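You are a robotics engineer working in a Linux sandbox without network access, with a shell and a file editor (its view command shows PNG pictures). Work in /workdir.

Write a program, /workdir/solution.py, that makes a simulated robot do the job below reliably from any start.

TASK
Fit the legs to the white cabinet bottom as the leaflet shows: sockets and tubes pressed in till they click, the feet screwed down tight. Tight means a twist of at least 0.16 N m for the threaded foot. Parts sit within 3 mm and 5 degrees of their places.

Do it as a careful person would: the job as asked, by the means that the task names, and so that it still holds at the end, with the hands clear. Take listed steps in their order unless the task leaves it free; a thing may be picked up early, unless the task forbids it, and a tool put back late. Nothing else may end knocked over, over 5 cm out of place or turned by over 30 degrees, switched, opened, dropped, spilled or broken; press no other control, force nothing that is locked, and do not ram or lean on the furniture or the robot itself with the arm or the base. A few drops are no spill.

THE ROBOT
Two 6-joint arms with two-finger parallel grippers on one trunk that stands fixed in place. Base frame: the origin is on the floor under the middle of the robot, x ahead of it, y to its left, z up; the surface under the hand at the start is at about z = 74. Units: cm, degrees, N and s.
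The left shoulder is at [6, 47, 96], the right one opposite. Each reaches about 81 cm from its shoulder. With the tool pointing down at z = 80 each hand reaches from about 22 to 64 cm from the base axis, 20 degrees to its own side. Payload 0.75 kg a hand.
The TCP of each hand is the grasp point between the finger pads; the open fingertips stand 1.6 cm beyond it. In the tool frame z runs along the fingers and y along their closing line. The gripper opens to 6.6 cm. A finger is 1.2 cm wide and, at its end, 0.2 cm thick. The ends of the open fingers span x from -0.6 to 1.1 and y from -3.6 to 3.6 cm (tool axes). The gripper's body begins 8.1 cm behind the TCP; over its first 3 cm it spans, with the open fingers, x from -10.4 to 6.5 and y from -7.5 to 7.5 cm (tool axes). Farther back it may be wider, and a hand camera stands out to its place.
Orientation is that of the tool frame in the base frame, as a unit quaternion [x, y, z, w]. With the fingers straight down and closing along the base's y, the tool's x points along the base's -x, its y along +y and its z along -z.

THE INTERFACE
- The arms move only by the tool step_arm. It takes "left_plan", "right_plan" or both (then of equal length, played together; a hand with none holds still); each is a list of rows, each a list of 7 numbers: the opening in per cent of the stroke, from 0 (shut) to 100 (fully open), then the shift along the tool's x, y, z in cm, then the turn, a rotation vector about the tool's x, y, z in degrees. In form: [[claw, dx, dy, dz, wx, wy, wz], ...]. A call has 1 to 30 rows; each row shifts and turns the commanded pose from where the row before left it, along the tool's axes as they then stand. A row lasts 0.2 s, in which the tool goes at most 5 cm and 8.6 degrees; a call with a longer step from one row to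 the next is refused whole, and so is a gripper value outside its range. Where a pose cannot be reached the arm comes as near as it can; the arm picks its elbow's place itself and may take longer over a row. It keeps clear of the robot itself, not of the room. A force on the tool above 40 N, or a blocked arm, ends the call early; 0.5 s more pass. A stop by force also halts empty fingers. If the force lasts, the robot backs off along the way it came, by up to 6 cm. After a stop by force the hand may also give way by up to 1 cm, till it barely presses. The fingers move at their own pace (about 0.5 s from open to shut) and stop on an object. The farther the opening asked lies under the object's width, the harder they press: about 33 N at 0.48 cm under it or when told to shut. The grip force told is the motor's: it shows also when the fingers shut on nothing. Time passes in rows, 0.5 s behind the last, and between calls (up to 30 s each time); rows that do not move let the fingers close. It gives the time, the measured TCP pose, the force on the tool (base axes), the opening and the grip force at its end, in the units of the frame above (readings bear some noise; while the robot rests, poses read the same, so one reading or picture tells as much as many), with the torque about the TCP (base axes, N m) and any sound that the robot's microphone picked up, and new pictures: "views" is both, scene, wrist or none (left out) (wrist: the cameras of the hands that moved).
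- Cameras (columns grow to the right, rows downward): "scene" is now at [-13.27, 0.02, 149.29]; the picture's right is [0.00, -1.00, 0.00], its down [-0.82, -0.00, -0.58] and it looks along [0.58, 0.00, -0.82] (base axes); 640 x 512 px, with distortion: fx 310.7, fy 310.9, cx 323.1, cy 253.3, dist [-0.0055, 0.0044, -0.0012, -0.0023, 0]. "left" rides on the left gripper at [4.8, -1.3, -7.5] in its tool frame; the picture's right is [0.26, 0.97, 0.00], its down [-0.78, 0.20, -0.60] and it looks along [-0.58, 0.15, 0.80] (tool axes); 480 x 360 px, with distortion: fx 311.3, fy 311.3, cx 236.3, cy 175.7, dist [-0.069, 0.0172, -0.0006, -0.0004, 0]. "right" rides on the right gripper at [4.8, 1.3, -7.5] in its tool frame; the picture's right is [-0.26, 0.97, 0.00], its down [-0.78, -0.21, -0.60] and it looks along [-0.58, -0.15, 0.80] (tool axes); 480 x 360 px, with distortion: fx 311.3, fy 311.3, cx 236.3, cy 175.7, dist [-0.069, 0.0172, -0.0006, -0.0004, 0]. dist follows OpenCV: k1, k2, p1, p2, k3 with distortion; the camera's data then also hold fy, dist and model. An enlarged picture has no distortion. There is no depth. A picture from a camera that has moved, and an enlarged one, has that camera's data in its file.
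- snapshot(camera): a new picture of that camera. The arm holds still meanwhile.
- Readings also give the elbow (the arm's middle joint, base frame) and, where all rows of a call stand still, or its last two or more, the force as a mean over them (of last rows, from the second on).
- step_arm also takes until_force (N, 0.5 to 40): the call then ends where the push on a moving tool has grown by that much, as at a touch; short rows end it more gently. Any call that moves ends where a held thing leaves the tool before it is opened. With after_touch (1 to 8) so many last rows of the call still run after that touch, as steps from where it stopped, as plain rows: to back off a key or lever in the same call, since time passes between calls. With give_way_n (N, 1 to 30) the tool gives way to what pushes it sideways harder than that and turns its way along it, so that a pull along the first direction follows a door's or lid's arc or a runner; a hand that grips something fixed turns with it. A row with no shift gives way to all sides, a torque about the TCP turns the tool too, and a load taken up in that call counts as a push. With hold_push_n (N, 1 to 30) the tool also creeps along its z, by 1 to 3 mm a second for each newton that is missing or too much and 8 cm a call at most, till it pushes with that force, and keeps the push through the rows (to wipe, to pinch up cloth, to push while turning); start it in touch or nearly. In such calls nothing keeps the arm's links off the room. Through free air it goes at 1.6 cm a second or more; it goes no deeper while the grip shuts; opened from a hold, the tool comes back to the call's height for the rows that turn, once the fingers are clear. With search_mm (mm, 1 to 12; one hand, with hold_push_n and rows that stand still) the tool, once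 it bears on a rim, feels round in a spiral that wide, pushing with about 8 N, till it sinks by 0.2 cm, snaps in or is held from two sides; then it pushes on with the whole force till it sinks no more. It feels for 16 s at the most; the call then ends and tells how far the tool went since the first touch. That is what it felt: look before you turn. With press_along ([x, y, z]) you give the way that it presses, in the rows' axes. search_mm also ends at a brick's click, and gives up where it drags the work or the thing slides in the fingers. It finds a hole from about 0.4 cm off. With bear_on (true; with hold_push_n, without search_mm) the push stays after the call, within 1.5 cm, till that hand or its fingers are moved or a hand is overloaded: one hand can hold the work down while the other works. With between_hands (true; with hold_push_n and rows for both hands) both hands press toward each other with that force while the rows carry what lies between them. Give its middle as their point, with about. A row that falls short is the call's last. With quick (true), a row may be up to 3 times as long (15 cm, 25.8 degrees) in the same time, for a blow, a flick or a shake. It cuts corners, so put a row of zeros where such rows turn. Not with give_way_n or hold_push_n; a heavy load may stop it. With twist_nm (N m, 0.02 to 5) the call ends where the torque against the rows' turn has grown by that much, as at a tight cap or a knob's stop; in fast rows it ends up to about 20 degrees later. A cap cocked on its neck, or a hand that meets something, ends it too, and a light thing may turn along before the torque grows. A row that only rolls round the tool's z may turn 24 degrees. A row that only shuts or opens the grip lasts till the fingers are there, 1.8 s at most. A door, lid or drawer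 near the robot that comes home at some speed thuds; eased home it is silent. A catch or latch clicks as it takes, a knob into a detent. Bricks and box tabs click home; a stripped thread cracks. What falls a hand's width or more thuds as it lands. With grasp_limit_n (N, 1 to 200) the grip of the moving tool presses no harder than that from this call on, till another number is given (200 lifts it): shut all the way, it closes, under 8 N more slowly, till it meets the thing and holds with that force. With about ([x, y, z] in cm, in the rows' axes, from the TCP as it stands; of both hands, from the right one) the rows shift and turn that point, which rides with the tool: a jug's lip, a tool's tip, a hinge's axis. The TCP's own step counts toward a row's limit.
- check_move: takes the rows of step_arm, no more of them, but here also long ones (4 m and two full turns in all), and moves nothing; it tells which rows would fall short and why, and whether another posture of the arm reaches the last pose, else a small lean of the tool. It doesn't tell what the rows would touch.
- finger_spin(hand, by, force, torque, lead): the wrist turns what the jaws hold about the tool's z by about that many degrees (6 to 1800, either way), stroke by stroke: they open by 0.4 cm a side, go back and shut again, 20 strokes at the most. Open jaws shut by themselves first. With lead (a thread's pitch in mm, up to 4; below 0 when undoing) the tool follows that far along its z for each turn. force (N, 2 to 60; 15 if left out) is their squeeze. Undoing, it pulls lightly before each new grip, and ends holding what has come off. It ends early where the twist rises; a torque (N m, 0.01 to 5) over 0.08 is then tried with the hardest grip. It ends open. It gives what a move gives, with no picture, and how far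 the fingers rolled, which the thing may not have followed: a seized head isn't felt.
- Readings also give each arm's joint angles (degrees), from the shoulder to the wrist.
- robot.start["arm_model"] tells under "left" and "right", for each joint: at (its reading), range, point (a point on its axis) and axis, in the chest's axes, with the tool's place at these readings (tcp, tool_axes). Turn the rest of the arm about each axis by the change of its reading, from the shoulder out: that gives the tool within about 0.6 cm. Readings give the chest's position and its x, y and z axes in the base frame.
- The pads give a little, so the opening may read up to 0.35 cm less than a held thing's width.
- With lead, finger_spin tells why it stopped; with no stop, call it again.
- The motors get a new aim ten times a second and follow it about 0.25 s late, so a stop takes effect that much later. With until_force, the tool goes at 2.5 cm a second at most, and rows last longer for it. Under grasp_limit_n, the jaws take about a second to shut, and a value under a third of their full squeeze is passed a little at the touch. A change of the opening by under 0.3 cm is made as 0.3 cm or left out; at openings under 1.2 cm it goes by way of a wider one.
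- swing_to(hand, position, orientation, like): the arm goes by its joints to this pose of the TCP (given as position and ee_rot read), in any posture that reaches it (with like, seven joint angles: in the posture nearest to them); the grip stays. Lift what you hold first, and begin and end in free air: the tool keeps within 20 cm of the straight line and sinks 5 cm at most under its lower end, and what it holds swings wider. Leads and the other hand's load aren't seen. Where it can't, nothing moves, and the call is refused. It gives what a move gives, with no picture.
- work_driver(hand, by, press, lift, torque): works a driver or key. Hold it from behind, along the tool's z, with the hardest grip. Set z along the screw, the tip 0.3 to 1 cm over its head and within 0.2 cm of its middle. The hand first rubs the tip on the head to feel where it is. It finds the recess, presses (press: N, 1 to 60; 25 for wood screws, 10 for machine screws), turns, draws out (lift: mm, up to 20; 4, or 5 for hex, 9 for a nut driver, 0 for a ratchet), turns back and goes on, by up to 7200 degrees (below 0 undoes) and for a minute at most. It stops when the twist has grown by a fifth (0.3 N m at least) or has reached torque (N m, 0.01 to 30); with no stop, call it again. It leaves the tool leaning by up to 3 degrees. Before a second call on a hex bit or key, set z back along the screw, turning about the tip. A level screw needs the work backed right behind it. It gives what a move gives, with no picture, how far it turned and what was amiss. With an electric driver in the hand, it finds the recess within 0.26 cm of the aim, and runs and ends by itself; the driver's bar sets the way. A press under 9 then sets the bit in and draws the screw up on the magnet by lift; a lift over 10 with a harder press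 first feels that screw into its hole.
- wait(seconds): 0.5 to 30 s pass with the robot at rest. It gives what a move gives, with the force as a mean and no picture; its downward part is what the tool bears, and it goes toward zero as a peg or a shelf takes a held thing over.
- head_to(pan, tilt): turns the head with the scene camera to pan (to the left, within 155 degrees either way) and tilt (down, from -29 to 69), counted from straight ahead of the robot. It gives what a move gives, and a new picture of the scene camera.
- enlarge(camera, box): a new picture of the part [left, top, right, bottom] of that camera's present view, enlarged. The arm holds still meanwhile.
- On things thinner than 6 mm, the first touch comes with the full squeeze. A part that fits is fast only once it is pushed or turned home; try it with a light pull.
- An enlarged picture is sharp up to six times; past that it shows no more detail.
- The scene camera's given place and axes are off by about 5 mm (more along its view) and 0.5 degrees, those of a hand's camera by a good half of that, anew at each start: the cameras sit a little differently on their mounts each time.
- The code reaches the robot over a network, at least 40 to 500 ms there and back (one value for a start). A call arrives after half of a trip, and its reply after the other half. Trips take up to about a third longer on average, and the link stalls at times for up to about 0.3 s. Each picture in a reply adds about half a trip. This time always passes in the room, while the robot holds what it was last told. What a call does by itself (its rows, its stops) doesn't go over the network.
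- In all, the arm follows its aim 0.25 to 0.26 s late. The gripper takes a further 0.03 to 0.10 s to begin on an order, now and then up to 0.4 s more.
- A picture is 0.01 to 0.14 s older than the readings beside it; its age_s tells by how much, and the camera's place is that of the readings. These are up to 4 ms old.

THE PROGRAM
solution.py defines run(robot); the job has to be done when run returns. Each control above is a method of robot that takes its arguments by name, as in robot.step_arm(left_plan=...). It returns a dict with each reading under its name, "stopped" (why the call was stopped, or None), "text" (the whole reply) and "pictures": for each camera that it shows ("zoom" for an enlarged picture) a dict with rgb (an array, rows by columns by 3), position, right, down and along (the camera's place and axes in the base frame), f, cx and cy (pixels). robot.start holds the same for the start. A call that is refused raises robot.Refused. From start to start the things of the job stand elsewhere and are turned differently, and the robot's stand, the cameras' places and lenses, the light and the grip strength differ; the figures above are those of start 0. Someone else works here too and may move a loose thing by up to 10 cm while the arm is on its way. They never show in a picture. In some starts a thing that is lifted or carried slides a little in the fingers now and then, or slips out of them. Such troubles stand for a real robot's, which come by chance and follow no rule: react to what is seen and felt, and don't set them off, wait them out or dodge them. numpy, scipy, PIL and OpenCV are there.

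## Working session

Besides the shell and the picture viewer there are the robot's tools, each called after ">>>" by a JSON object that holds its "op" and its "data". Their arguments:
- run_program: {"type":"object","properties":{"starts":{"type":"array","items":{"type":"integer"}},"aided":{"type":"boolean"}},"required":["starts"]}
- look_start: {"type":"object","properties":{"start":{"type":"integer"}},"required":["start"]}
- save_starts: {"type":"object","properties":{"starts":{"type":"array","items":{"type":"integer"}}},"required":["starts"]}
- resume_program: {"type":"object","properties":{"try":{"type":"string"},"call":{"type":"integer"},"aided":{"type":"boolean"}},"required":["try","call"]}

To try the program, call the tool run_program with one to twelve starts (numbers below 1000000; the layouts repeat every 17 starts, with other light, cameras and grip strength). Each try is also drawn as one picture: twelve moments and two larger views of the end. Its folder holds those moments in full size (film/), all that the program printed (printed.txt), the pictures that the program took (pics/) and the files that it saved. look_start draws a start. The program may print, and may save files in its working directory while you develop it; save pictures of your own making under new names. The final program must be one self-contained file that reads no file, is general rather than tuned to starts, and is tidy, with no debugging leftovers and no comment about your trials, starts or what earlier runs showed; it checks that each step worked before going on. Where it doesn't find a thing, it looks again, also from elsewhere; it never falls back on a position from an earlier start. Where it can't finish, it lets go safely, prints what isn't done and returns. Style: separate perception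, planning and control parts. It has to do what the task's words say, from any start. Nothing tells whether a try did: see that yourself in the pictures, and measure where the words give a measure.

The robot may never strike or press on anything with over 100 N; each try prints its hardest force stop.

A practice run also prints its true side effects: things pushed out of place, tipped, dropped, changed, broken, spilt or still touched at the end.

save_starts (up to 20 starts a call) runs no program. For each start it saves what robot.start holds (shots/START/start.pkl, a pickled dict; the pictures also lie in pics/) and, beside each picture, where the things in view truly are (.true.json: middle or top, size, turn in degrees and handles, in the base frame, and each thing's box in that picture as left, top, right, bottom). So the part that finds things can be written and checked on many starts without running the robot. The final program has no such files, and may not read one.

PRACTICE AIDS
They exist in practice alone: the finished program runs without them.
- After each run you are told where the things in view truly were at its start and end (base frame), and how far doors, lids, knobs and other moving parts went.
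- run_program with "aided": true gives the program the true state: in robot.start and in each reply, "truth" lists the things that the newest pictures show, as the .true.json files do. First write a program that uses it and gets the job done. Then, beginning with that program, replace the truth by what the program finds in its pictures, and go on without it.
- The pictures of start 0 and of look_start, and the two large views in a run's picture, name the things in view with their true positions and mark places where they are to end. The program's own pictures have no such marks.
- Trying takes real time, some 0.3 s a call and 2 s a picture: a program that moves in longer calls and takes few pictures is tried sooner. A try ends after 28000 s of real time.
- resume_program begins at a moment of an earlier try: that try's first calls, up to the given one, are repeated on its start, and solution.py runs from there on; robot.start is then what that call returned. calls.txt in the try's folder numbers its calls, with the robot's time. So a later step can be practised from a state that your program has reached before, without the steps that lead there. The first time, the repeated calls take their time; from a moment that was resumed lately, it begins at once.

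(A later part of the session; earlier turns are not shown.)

```bash
cd /workdir && cat src/00_base.py src/10_shape.py src/15_things.py src/17_hand.py
```

```text
import itertools
from dataclasses import dataclass, field, replace
from functools import cache, cached_property

import cv2
import numpy as np
from scipy.ndimage import gaussian_filter1d
from scipy.optimize import least_squares
from scipy.spatial import ConvexHull
from scipy.spatial.transform import Rotation

# ======================================================================================
# Geometry
# ======================================================================================

UP = np.array([0.0, 0.0, 1.0])


def unit(v):
    v = np.asarray(v, float)
    return v / np.maximum(np.linalg.norm(v, axis=-1, keepdims=True), 1e-12)


def pose(R=None, p=None):
    T = np.eye(4)
    if R is not None:
        T[:3, :3] = R
    if p is not None:
        T[:3, 3] = p
    return T


def shift(x, y=None, z=None):
    return pose(p=x if y is None else (x, y, z))


def turn(axis, degrees):
    """Rotation(s) about the x, y or z axis as 4 x 4 matrices."""
    a = np.radians(np.asarray(degrees, float))
    i, j = {"x": (1, 2), "y": (2, 0), "z": (0, 1)}[axis]
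    T = np.broadcast_to(np.eye(4), a.shape + (4, 4)).copy()
    T[..., i, i] = T[..., j, j] = np.cos(a)
    T[..., j, i], T[..., i, j] = np.sin(a), -np.sin(a)
    return T


def inverse(T):
    out = np.zeros_like(T)
    out[..., :3, :3] = np.swapaxes(T[..., :3, :3], -1, -2)
    out[..., :3, 3] = -np.einsum("...ij,...j->...i", out[..., :3, :3], T[..., :3, 3])
    out[..., 3, 3] = 1
    return out


def apply(T, points):
    points = np.asarray(points, float)
    if T.ndim == 2:
        return points @ T[:3, :3].T + T[:3, 3]
    return points @ np.swapaxes(T[..., :3, :3], -1, -2) + T[..., None, :3, 3]


def spin(rotvec):
    """Rotation matrix of a rotation vector in degrees."""
    return cv2.Rodrigues(np.radians(np.asarray(rotvec, float)))[0]


def rotvec_of(R):
    return Rotation.from_matrix(R[..., :3, :3]).as_rotvec(degrees=True)


def nudge(T, d):
    """T shifted by d[:3] and turned about its own origin by d[3:], both in the outer axes."""
    return pose(spin(d[3:6]) @ T[:3, :3], T[:3, 3] + d[:3])


def offset(A, B):
    """The nudge that takes A to B."""
    return np.r_[B[:3, 3] - A[:3, 3], rotvec_of(B[:3, :3] @ A[:3, :3].T)]


def turning(A, B):
    """The angle between the axes of two poses."""
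    return np.degrees(np.arccos(((np.sum(A[..., :3, :3] * B[..., :3, :3], (-1, -2)) - 1) / 2).clip(-1, 1)))


def angle(a, b):
    return np.degrees(np.arccos(np.clip(np.sum(unit(a) * unit(b), axis=-1), -1, 1)))


def wrap(degrees, period=360.0):
    return (degrees + period / 2) % period - period / 2


def heading(v):
    return np.degrees(np.arctan2(v[..., 1], v[..., 0]))


def length(v):
    return np.linalg.norm(v, axis=-1)


class Kinematics:
    """Closed-form kinematics of one arm, with the link sizes that the robot reports."""

    def __init__(self, model, chest):
        six = [0, 1, 3, 4, 5, 6]
        points, at = np.array(model["point"])[six], np.array(model["at"])[six]
        self.side = float(np.sign(model["axis"][0][2]))
        self.shoulder = points[1] + chest
        self.upper = length(points[2] - points[1])
        self.fore = length(points[4] - points[2])
        self.hand = length(np.array(model["tcp"]) - points[4])
        upper = points[2] - points[1]
        outward = upper[0] * np.cos(np.radians(at[0])) + upper[1] * np.sin(np.radians(self.side * at[0]))
        self.crook = np.degrees(np.arctan2(outward, upper[2])) - at[1]
        self.low, self.high = np.array(model["range"])[six].T

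    def frames(self, q):
        """Frames after each joint, and last the tool's."""
        q = np.moveaxis(np.asarray(q, float), -1, 0)
        waist = shift(self.shoulder) @ turn("z", self.side * q[0])
        upper = waist @ turn("y", q[1] + self.crook)
        fore = upper @ shift(0, 0, self.upper) @ turn("y", q[2] - self.crook)
        roll = fore @ turn("z", self.side * q[3])
        wrist = roll @ shift(0, 0, self.fore) @ turn("y", q[4])
        hand = wrist @ turn("z", self.side * q[5])
        return waist, upper, fore, roll, wrist, hand, hand @ shift(0, 0, self.hand)

    def tool(self, q):
        return self.frames(q)[-1]

    def axes(self, q):
        frames = self.frames(q)
        signs = (self.side, 1, 1, self.side, 1, self.side)
        axes = np.array([s * F[:3, k] for F, k, s in zip(frames, (2, 1, 1, 2, 1, 2), signs)])
        return axes, np.array([F[:3, 3] for F in frames[:6]]), frames

    def jacobian(self, q, point=None):
        """Shift (cm) of the point and turn (radians) of the tool for a radian of each joint."""
        axes, origins, frames = self.axes(q)
        point = frames[-1][:3, 3] if point is None else point
        return np.vstack([np.cross(axes, point - origins).T, axes.T])

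    def joints(self, T):
        """Elbow-up joint angles for tool poses; not a number where they are out of reach."""
        wrist = T[..., :3, 3] - self.hand * T[..., :3, 2] - self.shoulder
        out, span = length(wrist[..., :2]), length(wrist)
        with np.errstate(invalid="ignore"):
            bend = np.arccos((span ** 2 - self.upper ** 2 - self.fore ** 2) / (2 * self.upper * self.fore))
        lean = np.arctan2(out, wrist[..., 2]) - np.arctan2(self.fore * np.sin(bend),
                                                           self.upper + self.fore * np.cos(bend))
        yaw = heading(wrist)
        M = inverse(turn("z", yaw) @ turn("y", np.degrees(lean + bend))) @ T
        q = [self.side * yaw, np.degrees(lean) - self.crook, np.degrees(bend) + self.crook,
             self.side * np.degrees(np.arctan2(M[..., 1, 2], M[..., 0, 2])),
             np.degrees(np.arccos(np.clip(M[..., 2, 2], -1, 1))),
             self.side * np.degrees(np.arctan2(M[..., 2, 1], -M[..., 2, 0]))]
        return np.stack(q, axis=-1)


# ======================================================================================
# Shapes
# ======================================================================================


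class Round:
    """An upright cylinder, bored from above down to `floor` if `bore` is given."""

    def __init__(self, radius, low, high, bore=0.0, floor=0.0, at=(0.0, 0.0)):
        self.radius, self.low, self.high, self.bore, self.floor = radius, low, high, bore, floor
        self.at = np.array(at, float)

    def _span(self, start, way, radius, low, high):
        p, d = start[:, :2] - self.at, way[:, :2]
        a, b = np.sum(d * d, 1) + 1e-12, np.sum(p * d, 1)
        root = np.sqrt(np.maximum(b * b - a * (np.sum(p * p, 1) - radius ** 2), 0))
        rise = np.where(np.abs(way[:, 2]) < 1e-9, 1e-9, way[:, 2])
        t0, t1 = (low - start[:, 2]) / rise, (high - start[:, 2]) / rise
        return (np.maximum(np.maximum((-b - root) / a, np.minimum(t0, t1)), 0),
                np.minimum(np.minimum((-b + root) / a, np.maximum(t0, t1)), 1))

    def blocks(self, start, way, grow):
        enter, leave = self._span(start, way, self.radius + grow, self.low - grow, self.high + grow)
        inside = leave - enter
        if self.bore:
            a, b = self._span(start, way, self.bore - grow, self.floor + grow, self.high + 1)
            inside = inside - np.maximum(np.minimum(leave, b) - np.maximum(enter, a), 0)
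        return inside > 1e-7

    def distance(self, points):
        out = length(points[..., :2] - self.at) - self.radius
        along = np.abs(points[..., 2] - (self.low + self.high) / 2) - (self.high - self.low) / 2
        return np.hypot(np.maximum(out, 0), np.maximum(along, 0)) + np.minimum(np.maximum(out, along), 0)

    def corners(self):
        a = np.linspace(0, 2 * np.pi, 24, endpoint=False)
        ring = self.at + self.radius * np.c_[np.cos(a), np.sin(a)]
        return np.vstack([np.c_[ring, np.full(24, z)] for z in (self.low, self.high)])


class Block:
    """The convex hull of some points."""

    def __init__(self, points):
        self.points = np.array(points, float)
        self.planes = np.unique(ConvexHull(self.points).equations.round(5) + 0.0, axis=0)

    @classmethod
    def box(cls, xs, ys, zs):
        return cls(list(itertools.product(xs, ys, zs)))

    def blocks(self, start, way, grow):
        outside = start @ self.planes[:, :3].T + self.planes[:, 3] - grow
        rate = way @ self.planes[:, :3].T
        t = -outside / np.where(np.abs(rate) < 1e-9, 1e-9, rate)
        return np.where(rate > -1e-9, t, 1).min(1).clip(max=1) > np.where(rate <= -1e-9, t, 0).max(1)

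    def distance(self, points):
        return (points @ self.planes[:, :3].T + self.planes[:, 3]).max(-1)

    def corners(self):
        return self.points


class Shape:
    """A thing's solids, and the edges by which it is recognised, in its own frame.

    lines: pairs of points; rings: (x, y, z, radius); walls, whose outline shows: (x, y, radius, low, high).
    """

    def __init__(self, solids, lines=(), rings=(), walls=()):
        self.solids, self.lines, self.rings, self.walls = solids, list(lines), list(rings), list(walls)
        self.corners = np.vstack([s.corners() for s in solids])

    def hides(self, points, eye, grow=-0.02):
        hidden = np.zeros(len(points), bool)
        for solid in self.solids:
            hidden |= solid.blocks(points, eye - points, grow)
        return hidden

    def distance(self, points):
        return np.min([s.distance(points) for s in self.solids], axis=0)

    def edges(self, eye, step):
        """Points on the edges that can be seen from the eye, and the edges' directions there."""
        lines = list(self.lines)
        for x, y, radius, low, high in self.walls:
            to_eye = eye[:2] - (x, y)
            if length(to_eye) > 1.2 * radius:
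                a = np.arctan2(to_eye[1], to_eye[0]) + np.array([1, -1]) * np.arccos(radius / length(to_eye))
                lines += [((u, v, low), (u, v, high)) for u, v in (x, y) + radius * np.c_[np.cos(a), np.sin(a)]]
        points, ways = [], []
        for a, b in np.array(lines, float).reshape(-1, 2, 3):
            n = max(int(length(b - a) / step), 1)
            points.append(a + (np.arange(n)[:, None] + 0.5) / n * (b - a))
            ways.append(np.tile(unit(b - a), (n, 1)))
        for x, y, z, radius in self.rings:
            a = np.linspace(0, 2 * np.pi, max(int(2 * np.pi * radius / step), 14), endpoint=False)
            points.append(np.c_[x + radius * np.cos(a), y + radius * np.sin(a), np.full(len(a), z)])
            ways.append(np.c_[-np.sin(a), np.cos(a), np.zeros(len(a))])
        points, ways = np.vstack(points), np.vstack(ways)
        seen = ~self.hides(points, eye) & (length(np.cross(ways, unit(points - eye))) > 0.3)
        return points[seen], ways[seen]


def outline(x, y, z):
    corners = [(x, y, z), (-x, y, z), (-x, -y, z), (x, -y, z)]
    return list(zip(corners, corners[1:] + corners[:1]))


def slab(x, y, thickness, holes):
    """A drilled board; its frame lies in the middle of its top face."""
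    uprights = [((u, v, 0), (u, v, -thickness)) for u in (x, -x) for v in (y, -y)]
    return Shape([Block.box((-x, x), (-y, y), (-thickness, 0))],
                 outline(x, y, 0) + outline(x, y, -thickness) + uprights,
                 [(u, v, 0, radius) for u, v, radius in holes])

# ======================================================================================
# The things of the job (cm)
# ======================================================================================

TABLE = 74.0
PANEL_THICKNESS, BOARD_THICKNESS = 1.8, 2.7
SITES = [(x, y) for x in (-9.0, 9.0) for y in (-7.8, 7.8)]
PEG_SPREAD = 2.6

PANEL = slab(14, 12, PANEL_THICKNESS, [(x + s * PEG_SPREAD, y, 0.49) for x, y in SITES for s in (-1, 1)])
BOARD = slab(10, 13, BOARD_THICKNESS, [])


def socket_shape():
    lines = outline(3.32, 2.12, 0.5)
    lines += [((-3.32, y, z), (3.32, y, z)) for y in (-2.3, 2.3) for z in (0.18, 0.32)]
    lines += [((x, -2.12, z), (x, 2.12, z)) for x in (-3.5, 3.5) for z in (0.18, 0.32)]
    lines += [((s * 2.1, y, 1.5), (s * 3.32, y, 0.5)) for s in (-1, 1) for y in (-0.1, 0.1)]
    plate = Block([(s * x, t * y, z) for s in (-1, 1) for t in (-1, 1)
                   for x, y, z in ((3.32, 2.12, 0), (3.5, 2.3, 0.18), (3.5, 2.3, 0.32), (3.32, 2.12, 0.5))])
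    ribs = [Block([(s * x, y, z) for y in (-0.1, 0.1) for x, z in ((2.0, 0.5), (2.0, 1.55), (3.32, 0.5))])
            for s in (-1, 1)]
    pegs = [Round(0.45, -1.2, 0, at=(s * PEG_SPREAD, 0)) for s in (-1, 1)]
    return Shape([Round(2.1, 0.5, 2.7, 1.87, 0.5), plate] + ribs + pegs, lines,
                 [(0, 0, 2.7, 2.1), (0, 0, 2.7, 1.87), (0, 0, 0.5, 2.1)],
                 [(0, 0, 2.1, 0.5, 2.7)] + [(s * PEG_SPREAD, 0, 0.45, -1.1, 0) for s in (-1, 1)])


def tube_shape():
    return Shape([Round(1.71, 0.2, 8, 1.45, 0.4), Round(1.46, 0, 0.2), Round(1.9, 2.5, 2.71)], [],
                 [(0, 0, z, r) for z, r in ((8, 1.71), (8, 1.45), (2.71, 1.9), (2.5, 1.9), (0.2, 1.71), (0, 1.46))],
                 [(0, 0, 1.71, 0.2, 2.5), (0, 0, 1.71, 2.71, 8)])


def foot_shape():
    return Shape([Round(2.42, 0, 1.33), Round(2.3, 0, 1.45), Round(1.2, -1.6, 0)], [],
                 [(0, 0, z, r) for z, r in ((1.45, 2.3), (1.33, 2.42), (0, 2.42), (-1.6, 1.2))],
                 [(0, 0, 2.42, 0, 1.33), (0, 0, 1.2, -1.6, 0)])


@dataclass(eq=False)
class Kind:
    """A kind of part. Its z is its axis, pointing up when it is fitted; its first solid is where it is held."""
    name: str
    shape: Shape
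    tones: tuple        # its least and greatest brightness, as against the table's
    rests: list         # the ways it can lie, as turns about its x and its y
    holds: tuple        # heights on its axis at which it can be pinched
    seat: float         # its height over the panel when fitted
    sunk: float         # how deep its origin stands in its hole in a board
    entry: float        # its height over its seat as it begins to go in
    play: float         # its height over its seat when it lies in its place but is not yet fast
    lying: float        # its tilt when it lies on its side
    slant: float        # the most that the hand may lean while putting it in
    round: bool = True

    @property
    def width(self):
        return 2 * self.shape.solids[0].radius

    @cached_property
    def middle(self):
        return (self.shape.corners.min(0) + self.shape.corners.max(0)) / 2

    @cached_property
    def inner(self):
        """Points spread through the part."""
        corners = self.shape.corners
        points = np.random.default_rng(0).uniform(corners.min(0), corners.max(0), (600, 3))
        return points[self.shape.distance(points) < 0][:70]

    @cached_property
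    def attitudes(self):
        """Its ways of lying, at every heading."""
        found = []
        for about_x, about_y in self.rests:
            span = 360 if about_x % 180 or about_y else 15 if self.round else 180
            found += [turn("z", yaw) @ turn("x", about_x) @ turn("y", about_y) for yaw in range(0, span, 15)]
        return found

    def at(self, middle, attitude):
        return Thing(self.shape, shift(middle) @ pose(attitude[:3, :3]) @ shift(-self.middle), self)


SOCKET = Kind("socket", socket_shape(), (0.0, 0.7),
              [(0, 0), (0, 15), (15, 0), (31, 0), (60, 0), (94, 0), (180, 0), (0, 70), (0, 118)],
              (1.8, 2.5), seat=0.0, sunk=0.0, entry=1.2, play=0.2, lying=94, slant=36, round=False)
TUBE = Kind("tube", tube_shape(), (0.2, 2.0), [(0, 0), (88, 0), (180, 0)],
            (6.3, 7.2, 4.4), seat=0.5, sunk=1.8, entry=2.2, play=0.1, lying=88, slant=52)
FOOT = Kind("foot", foot_shape(), (0.0, 1.3), [(0, 0), (22, 0), (51, 0), (90, 0), (180, 0)],
            (0.85, 1.25), seat=8.5, sunk=0.0, entry=1.6, play=1.2, lying=51, slant=48)
KINDS = (SOCKET, TUBE, FOOT)


@dataclass(eq=False)
class Thing:
    shape: Shape
    pose: np.ndarray
    kind: Kind = None

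    @property
    def middle(self):
        return apply(self.pose, self.kind.middle) if self.kind else self.pose[:3, 3]

    @cached_property
    def corners(self):
        return apply(self.pose, self.shape.corners)

    @property
    def tilt(self):
        return angle(self.pose[:3, 2], UP)

    def moved(self, d):
        """The thing nudged about its middle."""
        about = shift(self.middle)
        return Thing(self.shape, nudge(about, d) @ inverse(about) @ self.pose, self.kind)

    def covers(self, point, margin=0.0):
        """Whether the point lies over this slab."""
        return np.all(np.abs(apply(inverse(self.pose), point)[..., :2]) < self.shape.corners.max(0)[:2] + margin, -1)

    def distance(self, points):
        return self.shape.distance(apply(inverse(self.pose), points))


def part(kind, T):
    return Thing(kind.shape, T, kind)


@dataclass
class Table:
    edges: list

    def inside(self, points):
        """How far these points lie inside the table's edges."""
        return np.min([limit - points @ normal for normal, limit in self.edges], axis=0)


@dataclass
class World:
    """What is known of the table. `legs` holds, for each site on the panel, the parts that are fast there."""
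    table: Table
    leaflet: list
    panel: Thing
    boards: list
    home: np.ndarray
    parts: list = field(default_factory=list)
    legs: dict = field(default_factory=lambda: {site: [] for site in SITES})
    handled: tuple = (0.0, 0.0)         # the site at which the panel was last worked on

    def panel_seen(self, panel):
        """Takes the panel's new pose. Where someone else has moved it, that is where it belongs."""
        spot = (*self.handled, 0)
        if length(apply(panel.pose, spot) - apply(self.panel.pose, spot)) > 2.5:
            self.home = nudge(self.home, level(offset(self.panel.pose, panel.pose)[[0, 1, 5]]))
        self.panel = panel

    @property
    def slabs(self):
        return [self.panel] + self.boards

    def seat(self, site, kind, panel=None):
        return (self.panel.pose if panel is None else panel) @ shift(*site, kind.seat)

    def fitted(self):
        return [part(kind, self.seat(site, kind)) for site, kinds in self.legs.items() for kind in kinds]

    def things(self, *but):
        return self.slabs + self.leaflet + self.fitted() + [p for p in self.parts if p not in but]

    def loose(self, kind):
        return [p for p in self.parts if p.kind is kind]

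    def missing(self, kind):
        return sum(kind not in kinds for kinds in self.legs.values())

    def open_sites(self, kind):
        return [site for site, kinds in self.legs.items() if len(kinds) == KINDS.index(kind)]
# ======================================================================================
# The hand (tool frame, cm)
# ======================================================================================

STROKE = 6.6
PINCH = np.array([0.2, 0.0, 0.7])       # where a part's axis is held between the pads

# A finger's sections: z, least and greatest x, and how far its two faces lie outside the gap.
FINGER = np.array([(1.55, -0.35, 0.85, 0.0, 0.18), (-1.0, -1.25, 1.35, 0.05, 1.33), (-3.5, -2.15, 1.9, 0.45, 2.45),
                   (-4.8, -2.7, 2.8, 0.6, 2.8), (-7.0, -2.7, 2.8, 0.6, 2.8)])

# Balls that hold the rail, the camera, the motor's housing and the wrist, with room to spare: x, y, z, radius.
BODY = np.array([(x, y, -8.7, 2.3) for x in (-2.0, 1.4) for y in (-6.2, -3, 0, 3, 6.2)]
                + [(4.9, y, -8.1, 2.1) for y in (-1.3, 1.3)] + [(3.5, 0, -11, 3.2)]
                + [(x, 0, z, 3.2) for x in (-5.5, -9.0) for z in (-11.2, -13)]
                + [(0, 0, z, 4.8) for z in (-13, -16.5, -20)])


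def finger_points(gap, side, heights):
    sections = np.array([np.interp(heights, FINGER[::-1, 0], column[::-1]) for column in FINGER.T]).T
    return np.array([(x, side * (gap / 2 + y), z) for z, low, high, inner, outer in sections
                     for x in (low, (low + high) / 2, high) for y in (inner, outer)])


def fingers(gap, tool):
    return [Thing(Shape([Block(finger_points(gap, side, FINGER[:, 0]))]), tool) for side in (-1, 1)]


@cache
def hand_balls(gap):
    points = np.vstack([finger_points(gap, side, (1.55, 0.9, 0.2, -0.7, -1.9, -3.3, -4.8, -6.5)) for side in (-1, 1)])
    return np.vstack([np.c_[points, np.zeros(len(points))], BODY])


def room(poses, balls, things, floor=TABLE, within=3.0):
    """For each pose, the least distance of the balls that ride on it from the table and the things."""
    points = apply(poses, balls[:, :3]).reshape(-1, 3)
    radii = np.resize(balls[:, 3], len(points))
    gaps = points[:, 2] - floor - radii
    low, high = (points - radii[:, None] - within).T.copy(), (points + radii[:, None] + within).T.copy()
    for thing in things:
        least, most = thing.corners.min(0), thing.corners.max(0)
        near = np.flatnonzero((low[1] < most[1]) & (high[1] > least[1]) & (low[2] < most[2])
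                              & (low[0] < most[0]) & (high[0] > least[0]))
        gaps[near] = np.minimum(gaps[near], thing.distance(points[near]) - radii[near])
    return gaps.reshape(poses.shape[:-2] + (len(balls),)).min(-1).clip(max=within)
```

```bash
cd /workdir && cat src/20_fit.py src/30_calib.py src/38_wrist.py src/39_eyes.py
```

```text
# ======================================================================================
# Perception: pictures, and shapes fitted to their edges
# ======================================================================================


EDGE_CONTRAST = 0.03


class Picture:
    """A picture without distortion, and the pose of its camera."""

    def __init__(self, rgb, focal, centre, camera):
        self.rgb = rgb.astype(np.float32)
        self.focal, self.centre, self.camera = np.array(focal, float), np.array(centre, float), camera
        self.size = np.array(rgb.shape[1::-1])
        self._edge_maps = {}

    @classmethod
    def of(cls, raw):
        focal, centre = (raw["f"], raw.get("fy", raw["f"])), (raw["cx"], raw["cy"])
        rgb = np.ascontiguousarray(raw["rgb"], dtype=np.uint8)
        if raw.get("dist") is not None:
            K = np.array([[focal[0], 0, centre[0]], [0, focal[1], centre[1]], [0, 0, 1.0]])
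            maps = cv2.initUndistortRectifyMap(K, np.array(raw["dist"], float), None, K, rgb.shape[1::-1], cv2.CV_32F)
            rgb = cv2.remap(rgb, *maps, cv2.INTER_CUBIC, borderMode=cv2.BORDER_REPLICATE)
        axes = np.array([raw["right"], raw["down"], raw["along"]], float).T
        return cls(rgb, focal, centre, pose(Rotation.from_matrix(axes).as_matrix(), raw["position"]))

    @property
    def eye(self):
        return self.camera[:3, 3]

    def project(self, points):
        """The pixels of points in the room."""
        return self.pixels(apply(inverse(self.camera), points))

    def ground(self, pixels, z):
        """The points at height z that these pixels show."""
        ways = self.rays(pixels) @ self.camera[:3, :3].T
        return self.eye + ways * (z - self.eye[2]) / ways[..., 2:]

    def silhouette(self, things):
        mask = np.zeros(self.rgb.shape[:2], np.uint8)
        for thing in things:
            for solid in thing.shape.solids:
                hull = cv2.convexHull(np.round(8 * self.project(apply(thing.pose, solid.corners()))).astype(np.int32))
                cv2.fillConvexPoly(mask, hull, 1, shift=3)
        return mask.astype(bool)

    def pixels(self, points):
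        return points[..., :2] / np.maximum(points[..., 2:], 0.5) * self.focal + self.centre

    def rays(self, pixels):
        flat = (np.asarray(pixels, float) - self.centre) / self.focal
        return np.concatenate([flat, np.ones(flat.shape[:-1] + (1,))], -1)

    def inside(self, pixels, margin=3):
        return np.all((pixels >= margin) & (pixels < self.size - margin), axis=-1)

    def colours(self, pixels):
        return cv2.remap(self.rgb, pixels.astype(np.float32), None, cv2.INTER_LINEAR,
                         borderMode=cv2.BORDER_REPLICATE)

    def crossings(self, pixels, normals, reach, keep=4):
        """Offsets and strengths (0 to 1) of the clearest edges along each normal."""
        s = np.arange(-np.ceil(reach) - 3, np.ceil(reach) + 3.1, 0.5)
        across = pixels[:, None] + s[:, None] * normals[:, None]
        along = normals[:, None, ::-1] * (1, -1)
        profile = sum(self.colours(across + k * along) for k in (-2, -1, 0, 1, 2)) / 5
        slope = np.sqrt(np.mean((2 * gaussian_filter1d(profile, 1.6, axis=1, order=1)) ** 2, -1))
        contrast = slope / (profile.mean(-1) + 30) / EDGE_CONTRAST
        before, here, after = slope[:, :-2], slope[:, 1:-1], slope[:, 2:]
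        peak = (here > before) & (here >= after) & (np.abs(s[1:-1]) <= reach)
        strength = np.where(peak, (contrast ** 2 / (1 + contrast ** 2))[:, 1:-1], 0)
        place = s[1:-1] + (0.25 * (after - before) / np.maximum(2 * here - before - after, 1e-6)).clip(-0.5, 0.5)
        best = np.argsort(-strength, axis=1)[:, :keep]
        return np.take_along_axis(place, best, 1), np.take_along_axis(strength, best, 1)

    def edge_maps(self, spread):
        """For each of eight directions, how near (on the scale of `spread` pixels) such an edge is."""
        if spread not in self._edge_maps:
            smooth = cv2.GaussianBlur(self.rgb, (0, 0), 1.1)
            gx, gy = (cv2.Sobel(smooth, cv2.CV_32F, a, 1 - a, scale=0.125) for a in (1, 0))
            xx, yy, xy = (gx * gx).mean(-1), (gy * gy).mean(-1), (gx * gy).mean(-1)
            contrast = (xx + yy) / ((smooth.mean(-1) + 30) * EDGE_CONTRAST) ** 2
            direction = np.arctan2(2 * xy, xx - yy) / 2
            disc = cv2.getStructuringElement(cv2.MORPH_ELLIPSE, (2 * (spread // 2) + 1,) * 2)
            maps = [contrast / (1 + contrast) * np.cos(direction - k * np.pi / 8) ** 12 for k in range(8)]
            self._edge_maps[spread] = np.array([cv2.GaussianBlur(cv2.dilate(m.astype(np.float32), disc), (0, 0),
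                                                                 spread / 3) for m in maps])
        return self._edge_maps[spread]


def direction_index(vectors, turned=0):
    """Which of a picture's eight edge maps belongs to these normals."""
    return np.round((heading(vectors) + turned) / 22.5).astype(int) % 8


@dataclass
class Sight:
    """A shape in a picture. `place` gives its pose in the camera's frame for the unknowns of a fit;
    `screens` are other shapes, with their poses in the camera's frame, that may stand in the way."""
    picture: Picture
    shape: Shape
    place: object
    screens: list = field(default_factory=list)
    spacing: float = 5.0

    def samples(self, x):
        """Edge points (own frame) that should show, with their pixels and their normals in the picture."""
        T = self.place(x)
        eye = inverse(T)[:3, 3]
        points, ways = self.shape.edges(eye, self.spacing * length(eye) / self.picture.focal[0])
        seen = apply(T, points)
        keep = (seen[:, 2] > 2) & self.picture.inside(self.picture.pixels(seen))
        for shape, S in self.screens:
            to_screen = inverse(S)
            keep[keep] = ~shape.hides(apply(to_screen, seen[keep]), to_screen[:3, 3], 0.06)
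        points, ways = points[keep], ways[keep]
        pixels = self.picture.pixels(apply(T, points))
        along = unit(self.picture.pixels(apply(T, points + 0.01 * ways)) - pixels)
        return points, pixels, along[:, ::-1] * (1, -1)

    def linearise(self, x, reach):
        points, pixels, normals = self.samples(x)
        if len(points) < 3:
            return np.zeros((0, len(x))), np.zeros((0, 4)), np.zeros((0, 4))
        moved = [self.picture.pixels(apply(self.place(x + 1e-3 * e), points)) for e in np.eye(len(x))]
        slopes = np.sum((np.array(moved) - pixels) * normals, -1).T / 1e-3
        return (slopes,) + self.picture.crossings(pixels, normals, reach)

    def support(self, x, width=1.2):
        """For each edge point that should show, how well the picture bears it out (0 to 1)."""
        _, pixels, normals = self.samples(x)
        if len(pixels) < 3:
            return np.zeros(0)
        places, strengths = self.picture.crossings(pixels, normals, 3 * width)
        return (strengths * np.exp(-0.5 * (places / width) ** 2)).max(1)

    def slide(self, x, radius, spread):
        """The shift in the picture at which the edges match best, and that match (0 to 1)."""
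        _, pixels, normals = self.samples(x)
        if len(pixels) < 8:
            return np.zeros(2), 0.0
        pick = slice(None, None, 1 + len(pixels) // 300)
        pixels, normals = pixels[pick], normals[pick]
        maps = self.picture.edge_maps(spread)
        kind = direction_index(normals)
        steps = np.arange(-radius, radius + 1, max(spread // 2, 1))
        shifts = np.stack(np.meshgrid(steps, steps), -1).reshape(-1, 2)
        at = np.round(pixels + shifts[:, None]).astype(int)
        fits = self.picture.inside(at, 0)
        at = at.clip(0, self.picture.size - 1)
        match = np.where(fits, maps[kind, at[..., 1], at[..., 0]], 0.25).mean(1)
        best = np.argmax(match - 0.03 * (length(shifts) / radius) ** 2)
        return shifts[best].astype(float), float(match[best])


@dataclass
class Fit:
    x: np.ndarray
    information: np.ndarray     # what the edges alone say, as an inverse covariance
    covariance: np.ndarray
    score: float
    count: int


def fit_edges(sights, doubt, start=None, reaches=(10, 5, 3, 2)):
    """The unknowns, expected at zero within `doubt`, that lay the shapes' edges on the pictures' edges."""
    doubt = np.asarray(doubt, float)
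    prior = np.diag(doubt ** -2.0) if doubt.ndim == 1 else np.linalg.inv(doubt)
    x = np.zeros(len(prior)) if start is None else np.array(start, float)
    information = 0 * prior
    for reach in reaches:
        slopes, places, strengths = (np.vstack(a) for a in zip(*[s.linearise(x, reach) for s in sights]))
        step = np.zeros(len(x))
        for width in np.geomspace(reach / 2, max(reach / 5, 0.6), 6):
            share = strengths * np.exp(-0.5 * ((places - (slopes @ step)[:, None]) / width) ** 2)
            share /= (share.sum(1, keepdims=True) + 0.15) * max(2.0, 2 * width) ** 2
            information = slopes.T @ (share.sum(1)[:, None] * slopes)
            step = np.linalg.solve(information + prior, slopes.T @ (share * places).sum(1) - prior @ x)
        x = x + step
    support = np.concatenate([s.support(x) for s in sights])
    return Fit(x, information, np.linalg.inv(information + prior), float(support.sum() / (len(support) + 5)),
               len(support))



class Calibration:
    """How an arm and its camera truly stand, as against what the motors tell.

    Unknowns: six joint offsets, shift and tilt of the arm's foot, shift and turn of the camera on its mount.
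    """

    DOUBT = np.array([1, 0.5, 0.5, 3, 3, 3] + [0.9, 0.9, 0.4, 0.3, 0.3] + [0.35] * 6)

    def __init__(self, kinematics, mount):
        self.kin, self.told_mount = kinematics, mount
        self.x, self.views = np.zeros(len(self.DOUBT)), []

    def foot(self, x=None):
        x = self.x if x is None else x
        return shift(self.kin.shoulder + x[6:9]) @ pose(spin([x[9], x[10], 0])) @ shift(-self.kin.shoulder)

    def mount(self, x=None):
        return nudge(self.told_mount, (self.x if x is None else x)[11:17])

    def tool(self, q, x=None):
        x = self.x if x is None else x
        return self.foot(x) @ self.kin.tool(q + x[:6])

    def camera(self, q, x=None):
        return self.tool(q, x) @ self.mount(x)

    def joints(self, T):
        return self.kin.joints(inverse(self.foot()) @ T) - self.x[:6]


    def learn(self, q, camera, information):
        """Takes in one more true pose of the camera."""
        spread = np.linalg.inv(information + 1e-3 * np.eye(6)) + np.diag([0.03] * 3 + [0.06] * 3) ** 2
        self.views.append((q, camera, np.linalg.cholesky(np.linalg.inv(spread)).T))

        def misses(x):
            return np.concatenate([w @ offset(self.camera(q, x), T) for q, T, w in self.views] + [x / self.DOUBT])

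        self.x = least_squares(misses, self.x, loss="soft_l1", x_scale=self.DOUBT, max_nfev=25).x
# ======================================================================================
# Perception: the hand's camera
# ======================================================================================


def slid(picture, thing, screens, radius):
    """The thing shifted level to where its edges match best, and that match."""
    d, match = sight_of(picture, thing, lambda x: x, screens, 9.0).slide(np.zeros(6), radius, 10)
    return thing.moved(np.r_[picture.ground(picture.project(thing.middle) + d, thing.middle[2]) - thing.middle,
                             0, 0, 0]), match


def fit_thing(picture, thing, doubt, screens, reaches=(14, 8, 5, 3, 2)):
    sight = sight_of(picture, thing, lambda x: x, screens)
    fit = fit_edges([sight], doubt, reaches=reaches)
    support = sight.support(fit.x, 1.6)
    return thing.moved(fit.x), support.sum() / (len(support) + 25)


def find_part(picture, expected, screens):
    """The part that lies about where one is expected, in whatever attitude, and how well it matches."""
    kind = expected.kind
    guesses = sorted((slid(picture, kind.at(expected.middle, attitude), [], 30) for attitude in kind.attitudes),
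                     key=lambda pair: -pair[1])
    guesses = [(expected, 0.05), (slid(picture, expected, screens, 40)[0], 0.04)] + [(t, 0) for t, _ in guesses[:6]]
    fits = [(*fit_thing(picture, guess, [0.5] * 3 + [9] * 3, screens), favour) for guess, favour in guesses]
    return max(fits, key=lambda entry: entry[1] + entry[2])[:2]


def find_held(picture, expected, tool, screens):
    """The part between the fingers, which may have slid or swung there, and how well it matches."""
    axes = np.kron(np.eye(2), tool[:3, :3])
    doubt = axes @ np.diag(np.array([0.3, 0.12, 0.3, 2.5, 6, 4]) ** 2) @ axes.T
    best = fit_thing(picture, expected, doubt, screens, (20, 12, 7, 4, 2.5))
    if best[1] < 0.6:
        pivot = tool @ shift(PINCH)
        guesses = [part(expected.kind, pivot @ shift(x, 0, z) @ turn("y", swing) @ inverse(pivot) @ expected.pose)
                   for x, z in ((0, 0), (0, 0.6), (0.4, 0), (-0.4, 0), (0, -0.5)) for swing in (0, -12, 12, -26, 26)]
        fits = [fit_thing(picture, guess, doubt, screens, (16, 9, 5, 2.5)) for guess in guesses]
        best = max([(best[0], best[1] + 0.03)] + fits, key=lambda pair: pair[1])
    return best


def find_panel(picture, things, centre, doubt, screens, search=True):
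    """The shift (4 x 4) that lays the panel and the parts on it on the picture, and how well they match."""
    about, to_camera = shift(centre), inverse(picture.camera)

    def motion(x):
        return nudge(about, x) @ inverse(about)

    def sight(thing):
        others = [(s.shape, to_camera @ s.pose) for s in screens + things[1:] if s is not thing]
        return Sight(picture, thing.shape, lambda x: to_camera @ motion(x) @ thing.pose, others)

    sights = [sight(thing) for thing in things]
    sights = [s for s in sights if len(s.samples(np.zeros(6))[0]) > 10]
    if not sights:
        return np.eye(4), 0.0
    best = fit_edges(sights, doubt, reaches=(20, 12, 7, 4, 2.5) if search else (8, 4, 2.5))
    if search and best.score < 0.6:
        starts = [(x, y, 0, 0, 0, a) for x in (-0.9, 0, 0.9) for y in (-0.9, 0, 0.9) for a in (-4, 0, 4)]
        starts.sort(key=lambda x: -np.concatenate([s.support(np.array(x), 7.0) for s in sights]).mean())
        best = max([best] + [fit_edges(sights, doubt, x, (20, 12, 7, 4, 2.5)) for x in starts[:5]],
                   key=lambda fit: fit.score)
    return motion(best.x), best.score


def camera_pose(picture, slabs, screens, doubt):
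    """Where the camera truly stands, as told by the slabs in its picture: the pose and its fit."""
    to_camera = inverse(picture.camera)
    screens = [(s.shape, to_camera @ s.pose) for s in screens]
    sights = [Sight(picture, s.shape, lambda x, s=s: inverse(nudge(picture.camera, x)) @ s.pose, screens, 4.0)
              for s in slabs]
    chief = max(sights, key=lambda s: len(s.samples(np.zeros(6))[0]) * (2 if s.shape is PANEL else 1))
    fits = []
    for roll in (0, -doubt, doubt) if doubt > 1 else (0,):
        x = np.r_[0, 0, 0, picture.camera[:3, 2] * roll]
        d = chief.slide(x, int(12 * doubt), 6)[0]
        x[3:] += 0.9 * picture.camera[:3, :3] @ np.degrees([d[1], -d[0], 0]) / picture.focal[0]
        fits.append(fit_edges(sights, [1, 1, 1, 4, 4, 4], x, reaches=(16, 10, 5, 3, 2)))
    fit = max(fits, key=lambda f: f.score)
    return nudge(picture.camera, fit.x), fit
class Eyes:
    """Takes pictures, and keeps the world up to date with what they show."""

    def __init__(self, robot):
        self.robot, self.world = robot, None
        self.error = np.zeros(6)        # of the scene camera's told pose
        self.boxes = []
        self.doubted = []               # parts that a closer look did not bear out

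    # ---- the scene camera

    def turn_head(self, tilt):
        view = Picture.of(self.robot.head_to(pan=0, tilt=tilt)["pictures"]["scene"])
        top, bottom = view.project([(82, 0, TABLE), (16, 0, TABLE)])[:, 1]
        left, right = view.project([(30, 66, TABLE), (30, -66, TABLE)])[:, 0].clip(0, view.size[0] - 1)
        width = 1.25 * (bottom - top)
        self.boxes = [[int(u), int(top), int(u + width), int(bottom)] for u in np.linspace(left, right - width, 3)]

    def tiles(self):
        return [Picture.of(self.robot.enlarge(camera="scene", box=box)["pictures"]["zoom"]) for box in self.boxes]

    def overview(self, tiles):
        return Overview([Picture(t.rgb, t.focal, t.centre, nudge(t.camera, self.error)) for t in tiles])

    def first_look(self):
        """Finds the table and what stands on it; None if the panel does not show."""
        for tilt in (52, 48, 56):
            self.turn_head(tilt)
            tiles, self.error = self.tiles(), np.zeros(6)
            for refining in (True, True, False):
                overview = self.overview(tiles)
                panel, boards = overview.panel(), overview.boards()
                if panel and refining:
                    self.error += camera_error(overview.picture, [panel] + boards)
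            if panel:
                self.world = World(overview.table([panel] + boards), overview.leaflet(panel), panel, boards, panel.pose)
                self.note_parts(overview)
                return self.world
        return None

    def survey(self, parts=True):
        """Looks at the table again; False if the panel does not show."""
        overview = self.overview(self.tiles())
        world = self.world
        panel = overview.again(world.panel, TABLE + PANEL_THICKNESS, overview.white, world.legs)
        if panel is None:
            return False
        world.panel_seen(panel)
        if parts:
            world.boards = [overview.again(b, TABLE + BOARD_THICKNESS, overview.brown, {}) or b for b in world.boards]
            world.leaflet = overview.leaflet(panel) or world.leaflet
            self.note_parts(overview)
        return True

    def note_parts(self, overview):
        world = self.world
        finder = PartFinder(overview, world.slabs, world.leaflet + world.fitted(), world.table)
        found = finder.find(world.parts)

        def belief(thing):
            return finder.scores[thing] - 0.3 * sum(
                other.kind is thing.kind and length(other.middle - thing.middle) < 1.5 for other in self.doubted)

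        found = sorted((thing for thing in found if belief(thing) > 0.3), key=belief, reverse=True)
        world.parts = [p for kind in KINDS for p in [p for p in found if p.kind is kind][:world.missing(kind)]]
        trace("survey", parts=[(p.kind.name, p.pose, finder.scores[p]) for p in found], panel=world.panel.pose)  #DEV

    # ---- the hands' cameras

    def calibrate(self, arm):
        """Teaches the arm where its camera truly stands now; False if the picture does not tell."""
        picture, world = arm.look(), self.world
        screens = fingers(arm.gap, arm.tool) + world.parts + world.fitted()
        camera, fit = camera_pose(picture, world.slabs, screens, 1 if len(arm.cal.views) > 2 else 4)
        say(f"   view {fit.score:.2f} n {fit.count} miss {offset(picture.camera, camera)}")  #DEV
        if fit.score > 0.45:
            arm.cal.learn(arm.q, camera, fit.information)
        return fit.score > 0.45

    def part(self, arm, expected):
        """The loose part under the hand, as it truly lies; None if it is not there."""
        world = self.world
        screens = fingers(arm.gap, arm.tool) + [t for t in world.things(expected)
                                                if t.distance(expected.middle) < 8]
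        picture = arm.look()
        seen, score = find_part(picture, expected, screens)
        trace("part", picture, [seen], screens, expected=expected.pose, kind=expected.kind.name)  #DEV
        say(f"   part {score:.2f} at {seen.middle} tilt {seen.tilt:.0f} off {seen.middle - expected.middle}")  #DEV
        if score < 0.4 or length(seen.middle - expected.middle) > 3:
            self.doubted.append(expected)
            return None
        world.parts[world.parts.index(expected)] = seen
        return seen

    def load(self, arm, picture):
        """Notes how the part lies in the hand; False if it does not show there."""
        expected = part(arm.load.kind, arm.tool @ arm.load.pose)
        seen, score = find_held(picture, expected, arm.tool, fingers(arm.gap, arm.tool))
        trace("held", picture, [seen], fingers(arm.gap, arm.tool), expected=expected.pose, kind=seen.kind.name)  #DEV
        say(f"   held {score:.2f} gap {arm.gap} moved {offset(arm.load.pose, inverse(arm.tool) @ seen.pose)}")  #DEV
        if score > 0.35:
            arm.load = part(seen.kind, inverse(arm.tool) @ seen.pose)
        return score > 0.35

    def panel(self, arm, picture, site, search=True):
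        """Notes where the panel lies as this hand sees it; False if it does not show."""
        world = self.world
        screens = fingers(arm.gap, arm.tool) + world.parts
        if arm.load:
            screens.append(part(arm.load.kind, arm.tool @ arm.load.pose))
        doubt = [0.8, 0.8, 0.25, 0.5, 0.5, 3.0] if search else [0.15, 0.15, 0.1, 0.2, 0.2, 0.6]
        motion, score = find_panel(picture, [world.panel] + world.fitted(), apply(world.panel.pose, (*site, 0)),
                                   doubt, screens, search)
        say(f"   panel {score:.2f} moved {offset(world.seat(site, SOCKET), motion @ world.seat(site, SOCKET))}")  #DEV
        trace("panel", picture, [Thing(t.shape, motion @ t.pose, t.kind) for t in [world.panel] + world.fitted()], screens)  #DEV
        if score > 0.42:
            world.panel = Thing(PANEL, motion @ world.panel.pose)
        return score > 0.42

    def height(self, arm, site, kind, expected):
        """How high over its seat the part at this site stands; None if it does not stand there."""
        picture, seat = arm.look(), self.world.seat(site, kind)
        screens = fingers(arm.gap, arm.tool)
        fits = [fit_thing(picture, part(kind, seat @ shift(0, 0, z)), [0.25, 0.25, 0.4, 2, 2, 2], screens)
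                for z in (expected, kind.play, kind.entry)]
        seen, score = max(fits, key=lambda pair: pair[1])
        miss = (inverse(seat) @ seen.pose)[:3, 3]
        trace("height", picture, [seen], screens)  #DEV
        say(f"   height {score:.2f} miss {miss} tilt {seen.tilt:.1f}")  #DEV
        return miss[2] if score > 0.4 and length(miss[:2]) < 0.7 and seen.tilt < 8 else None
```

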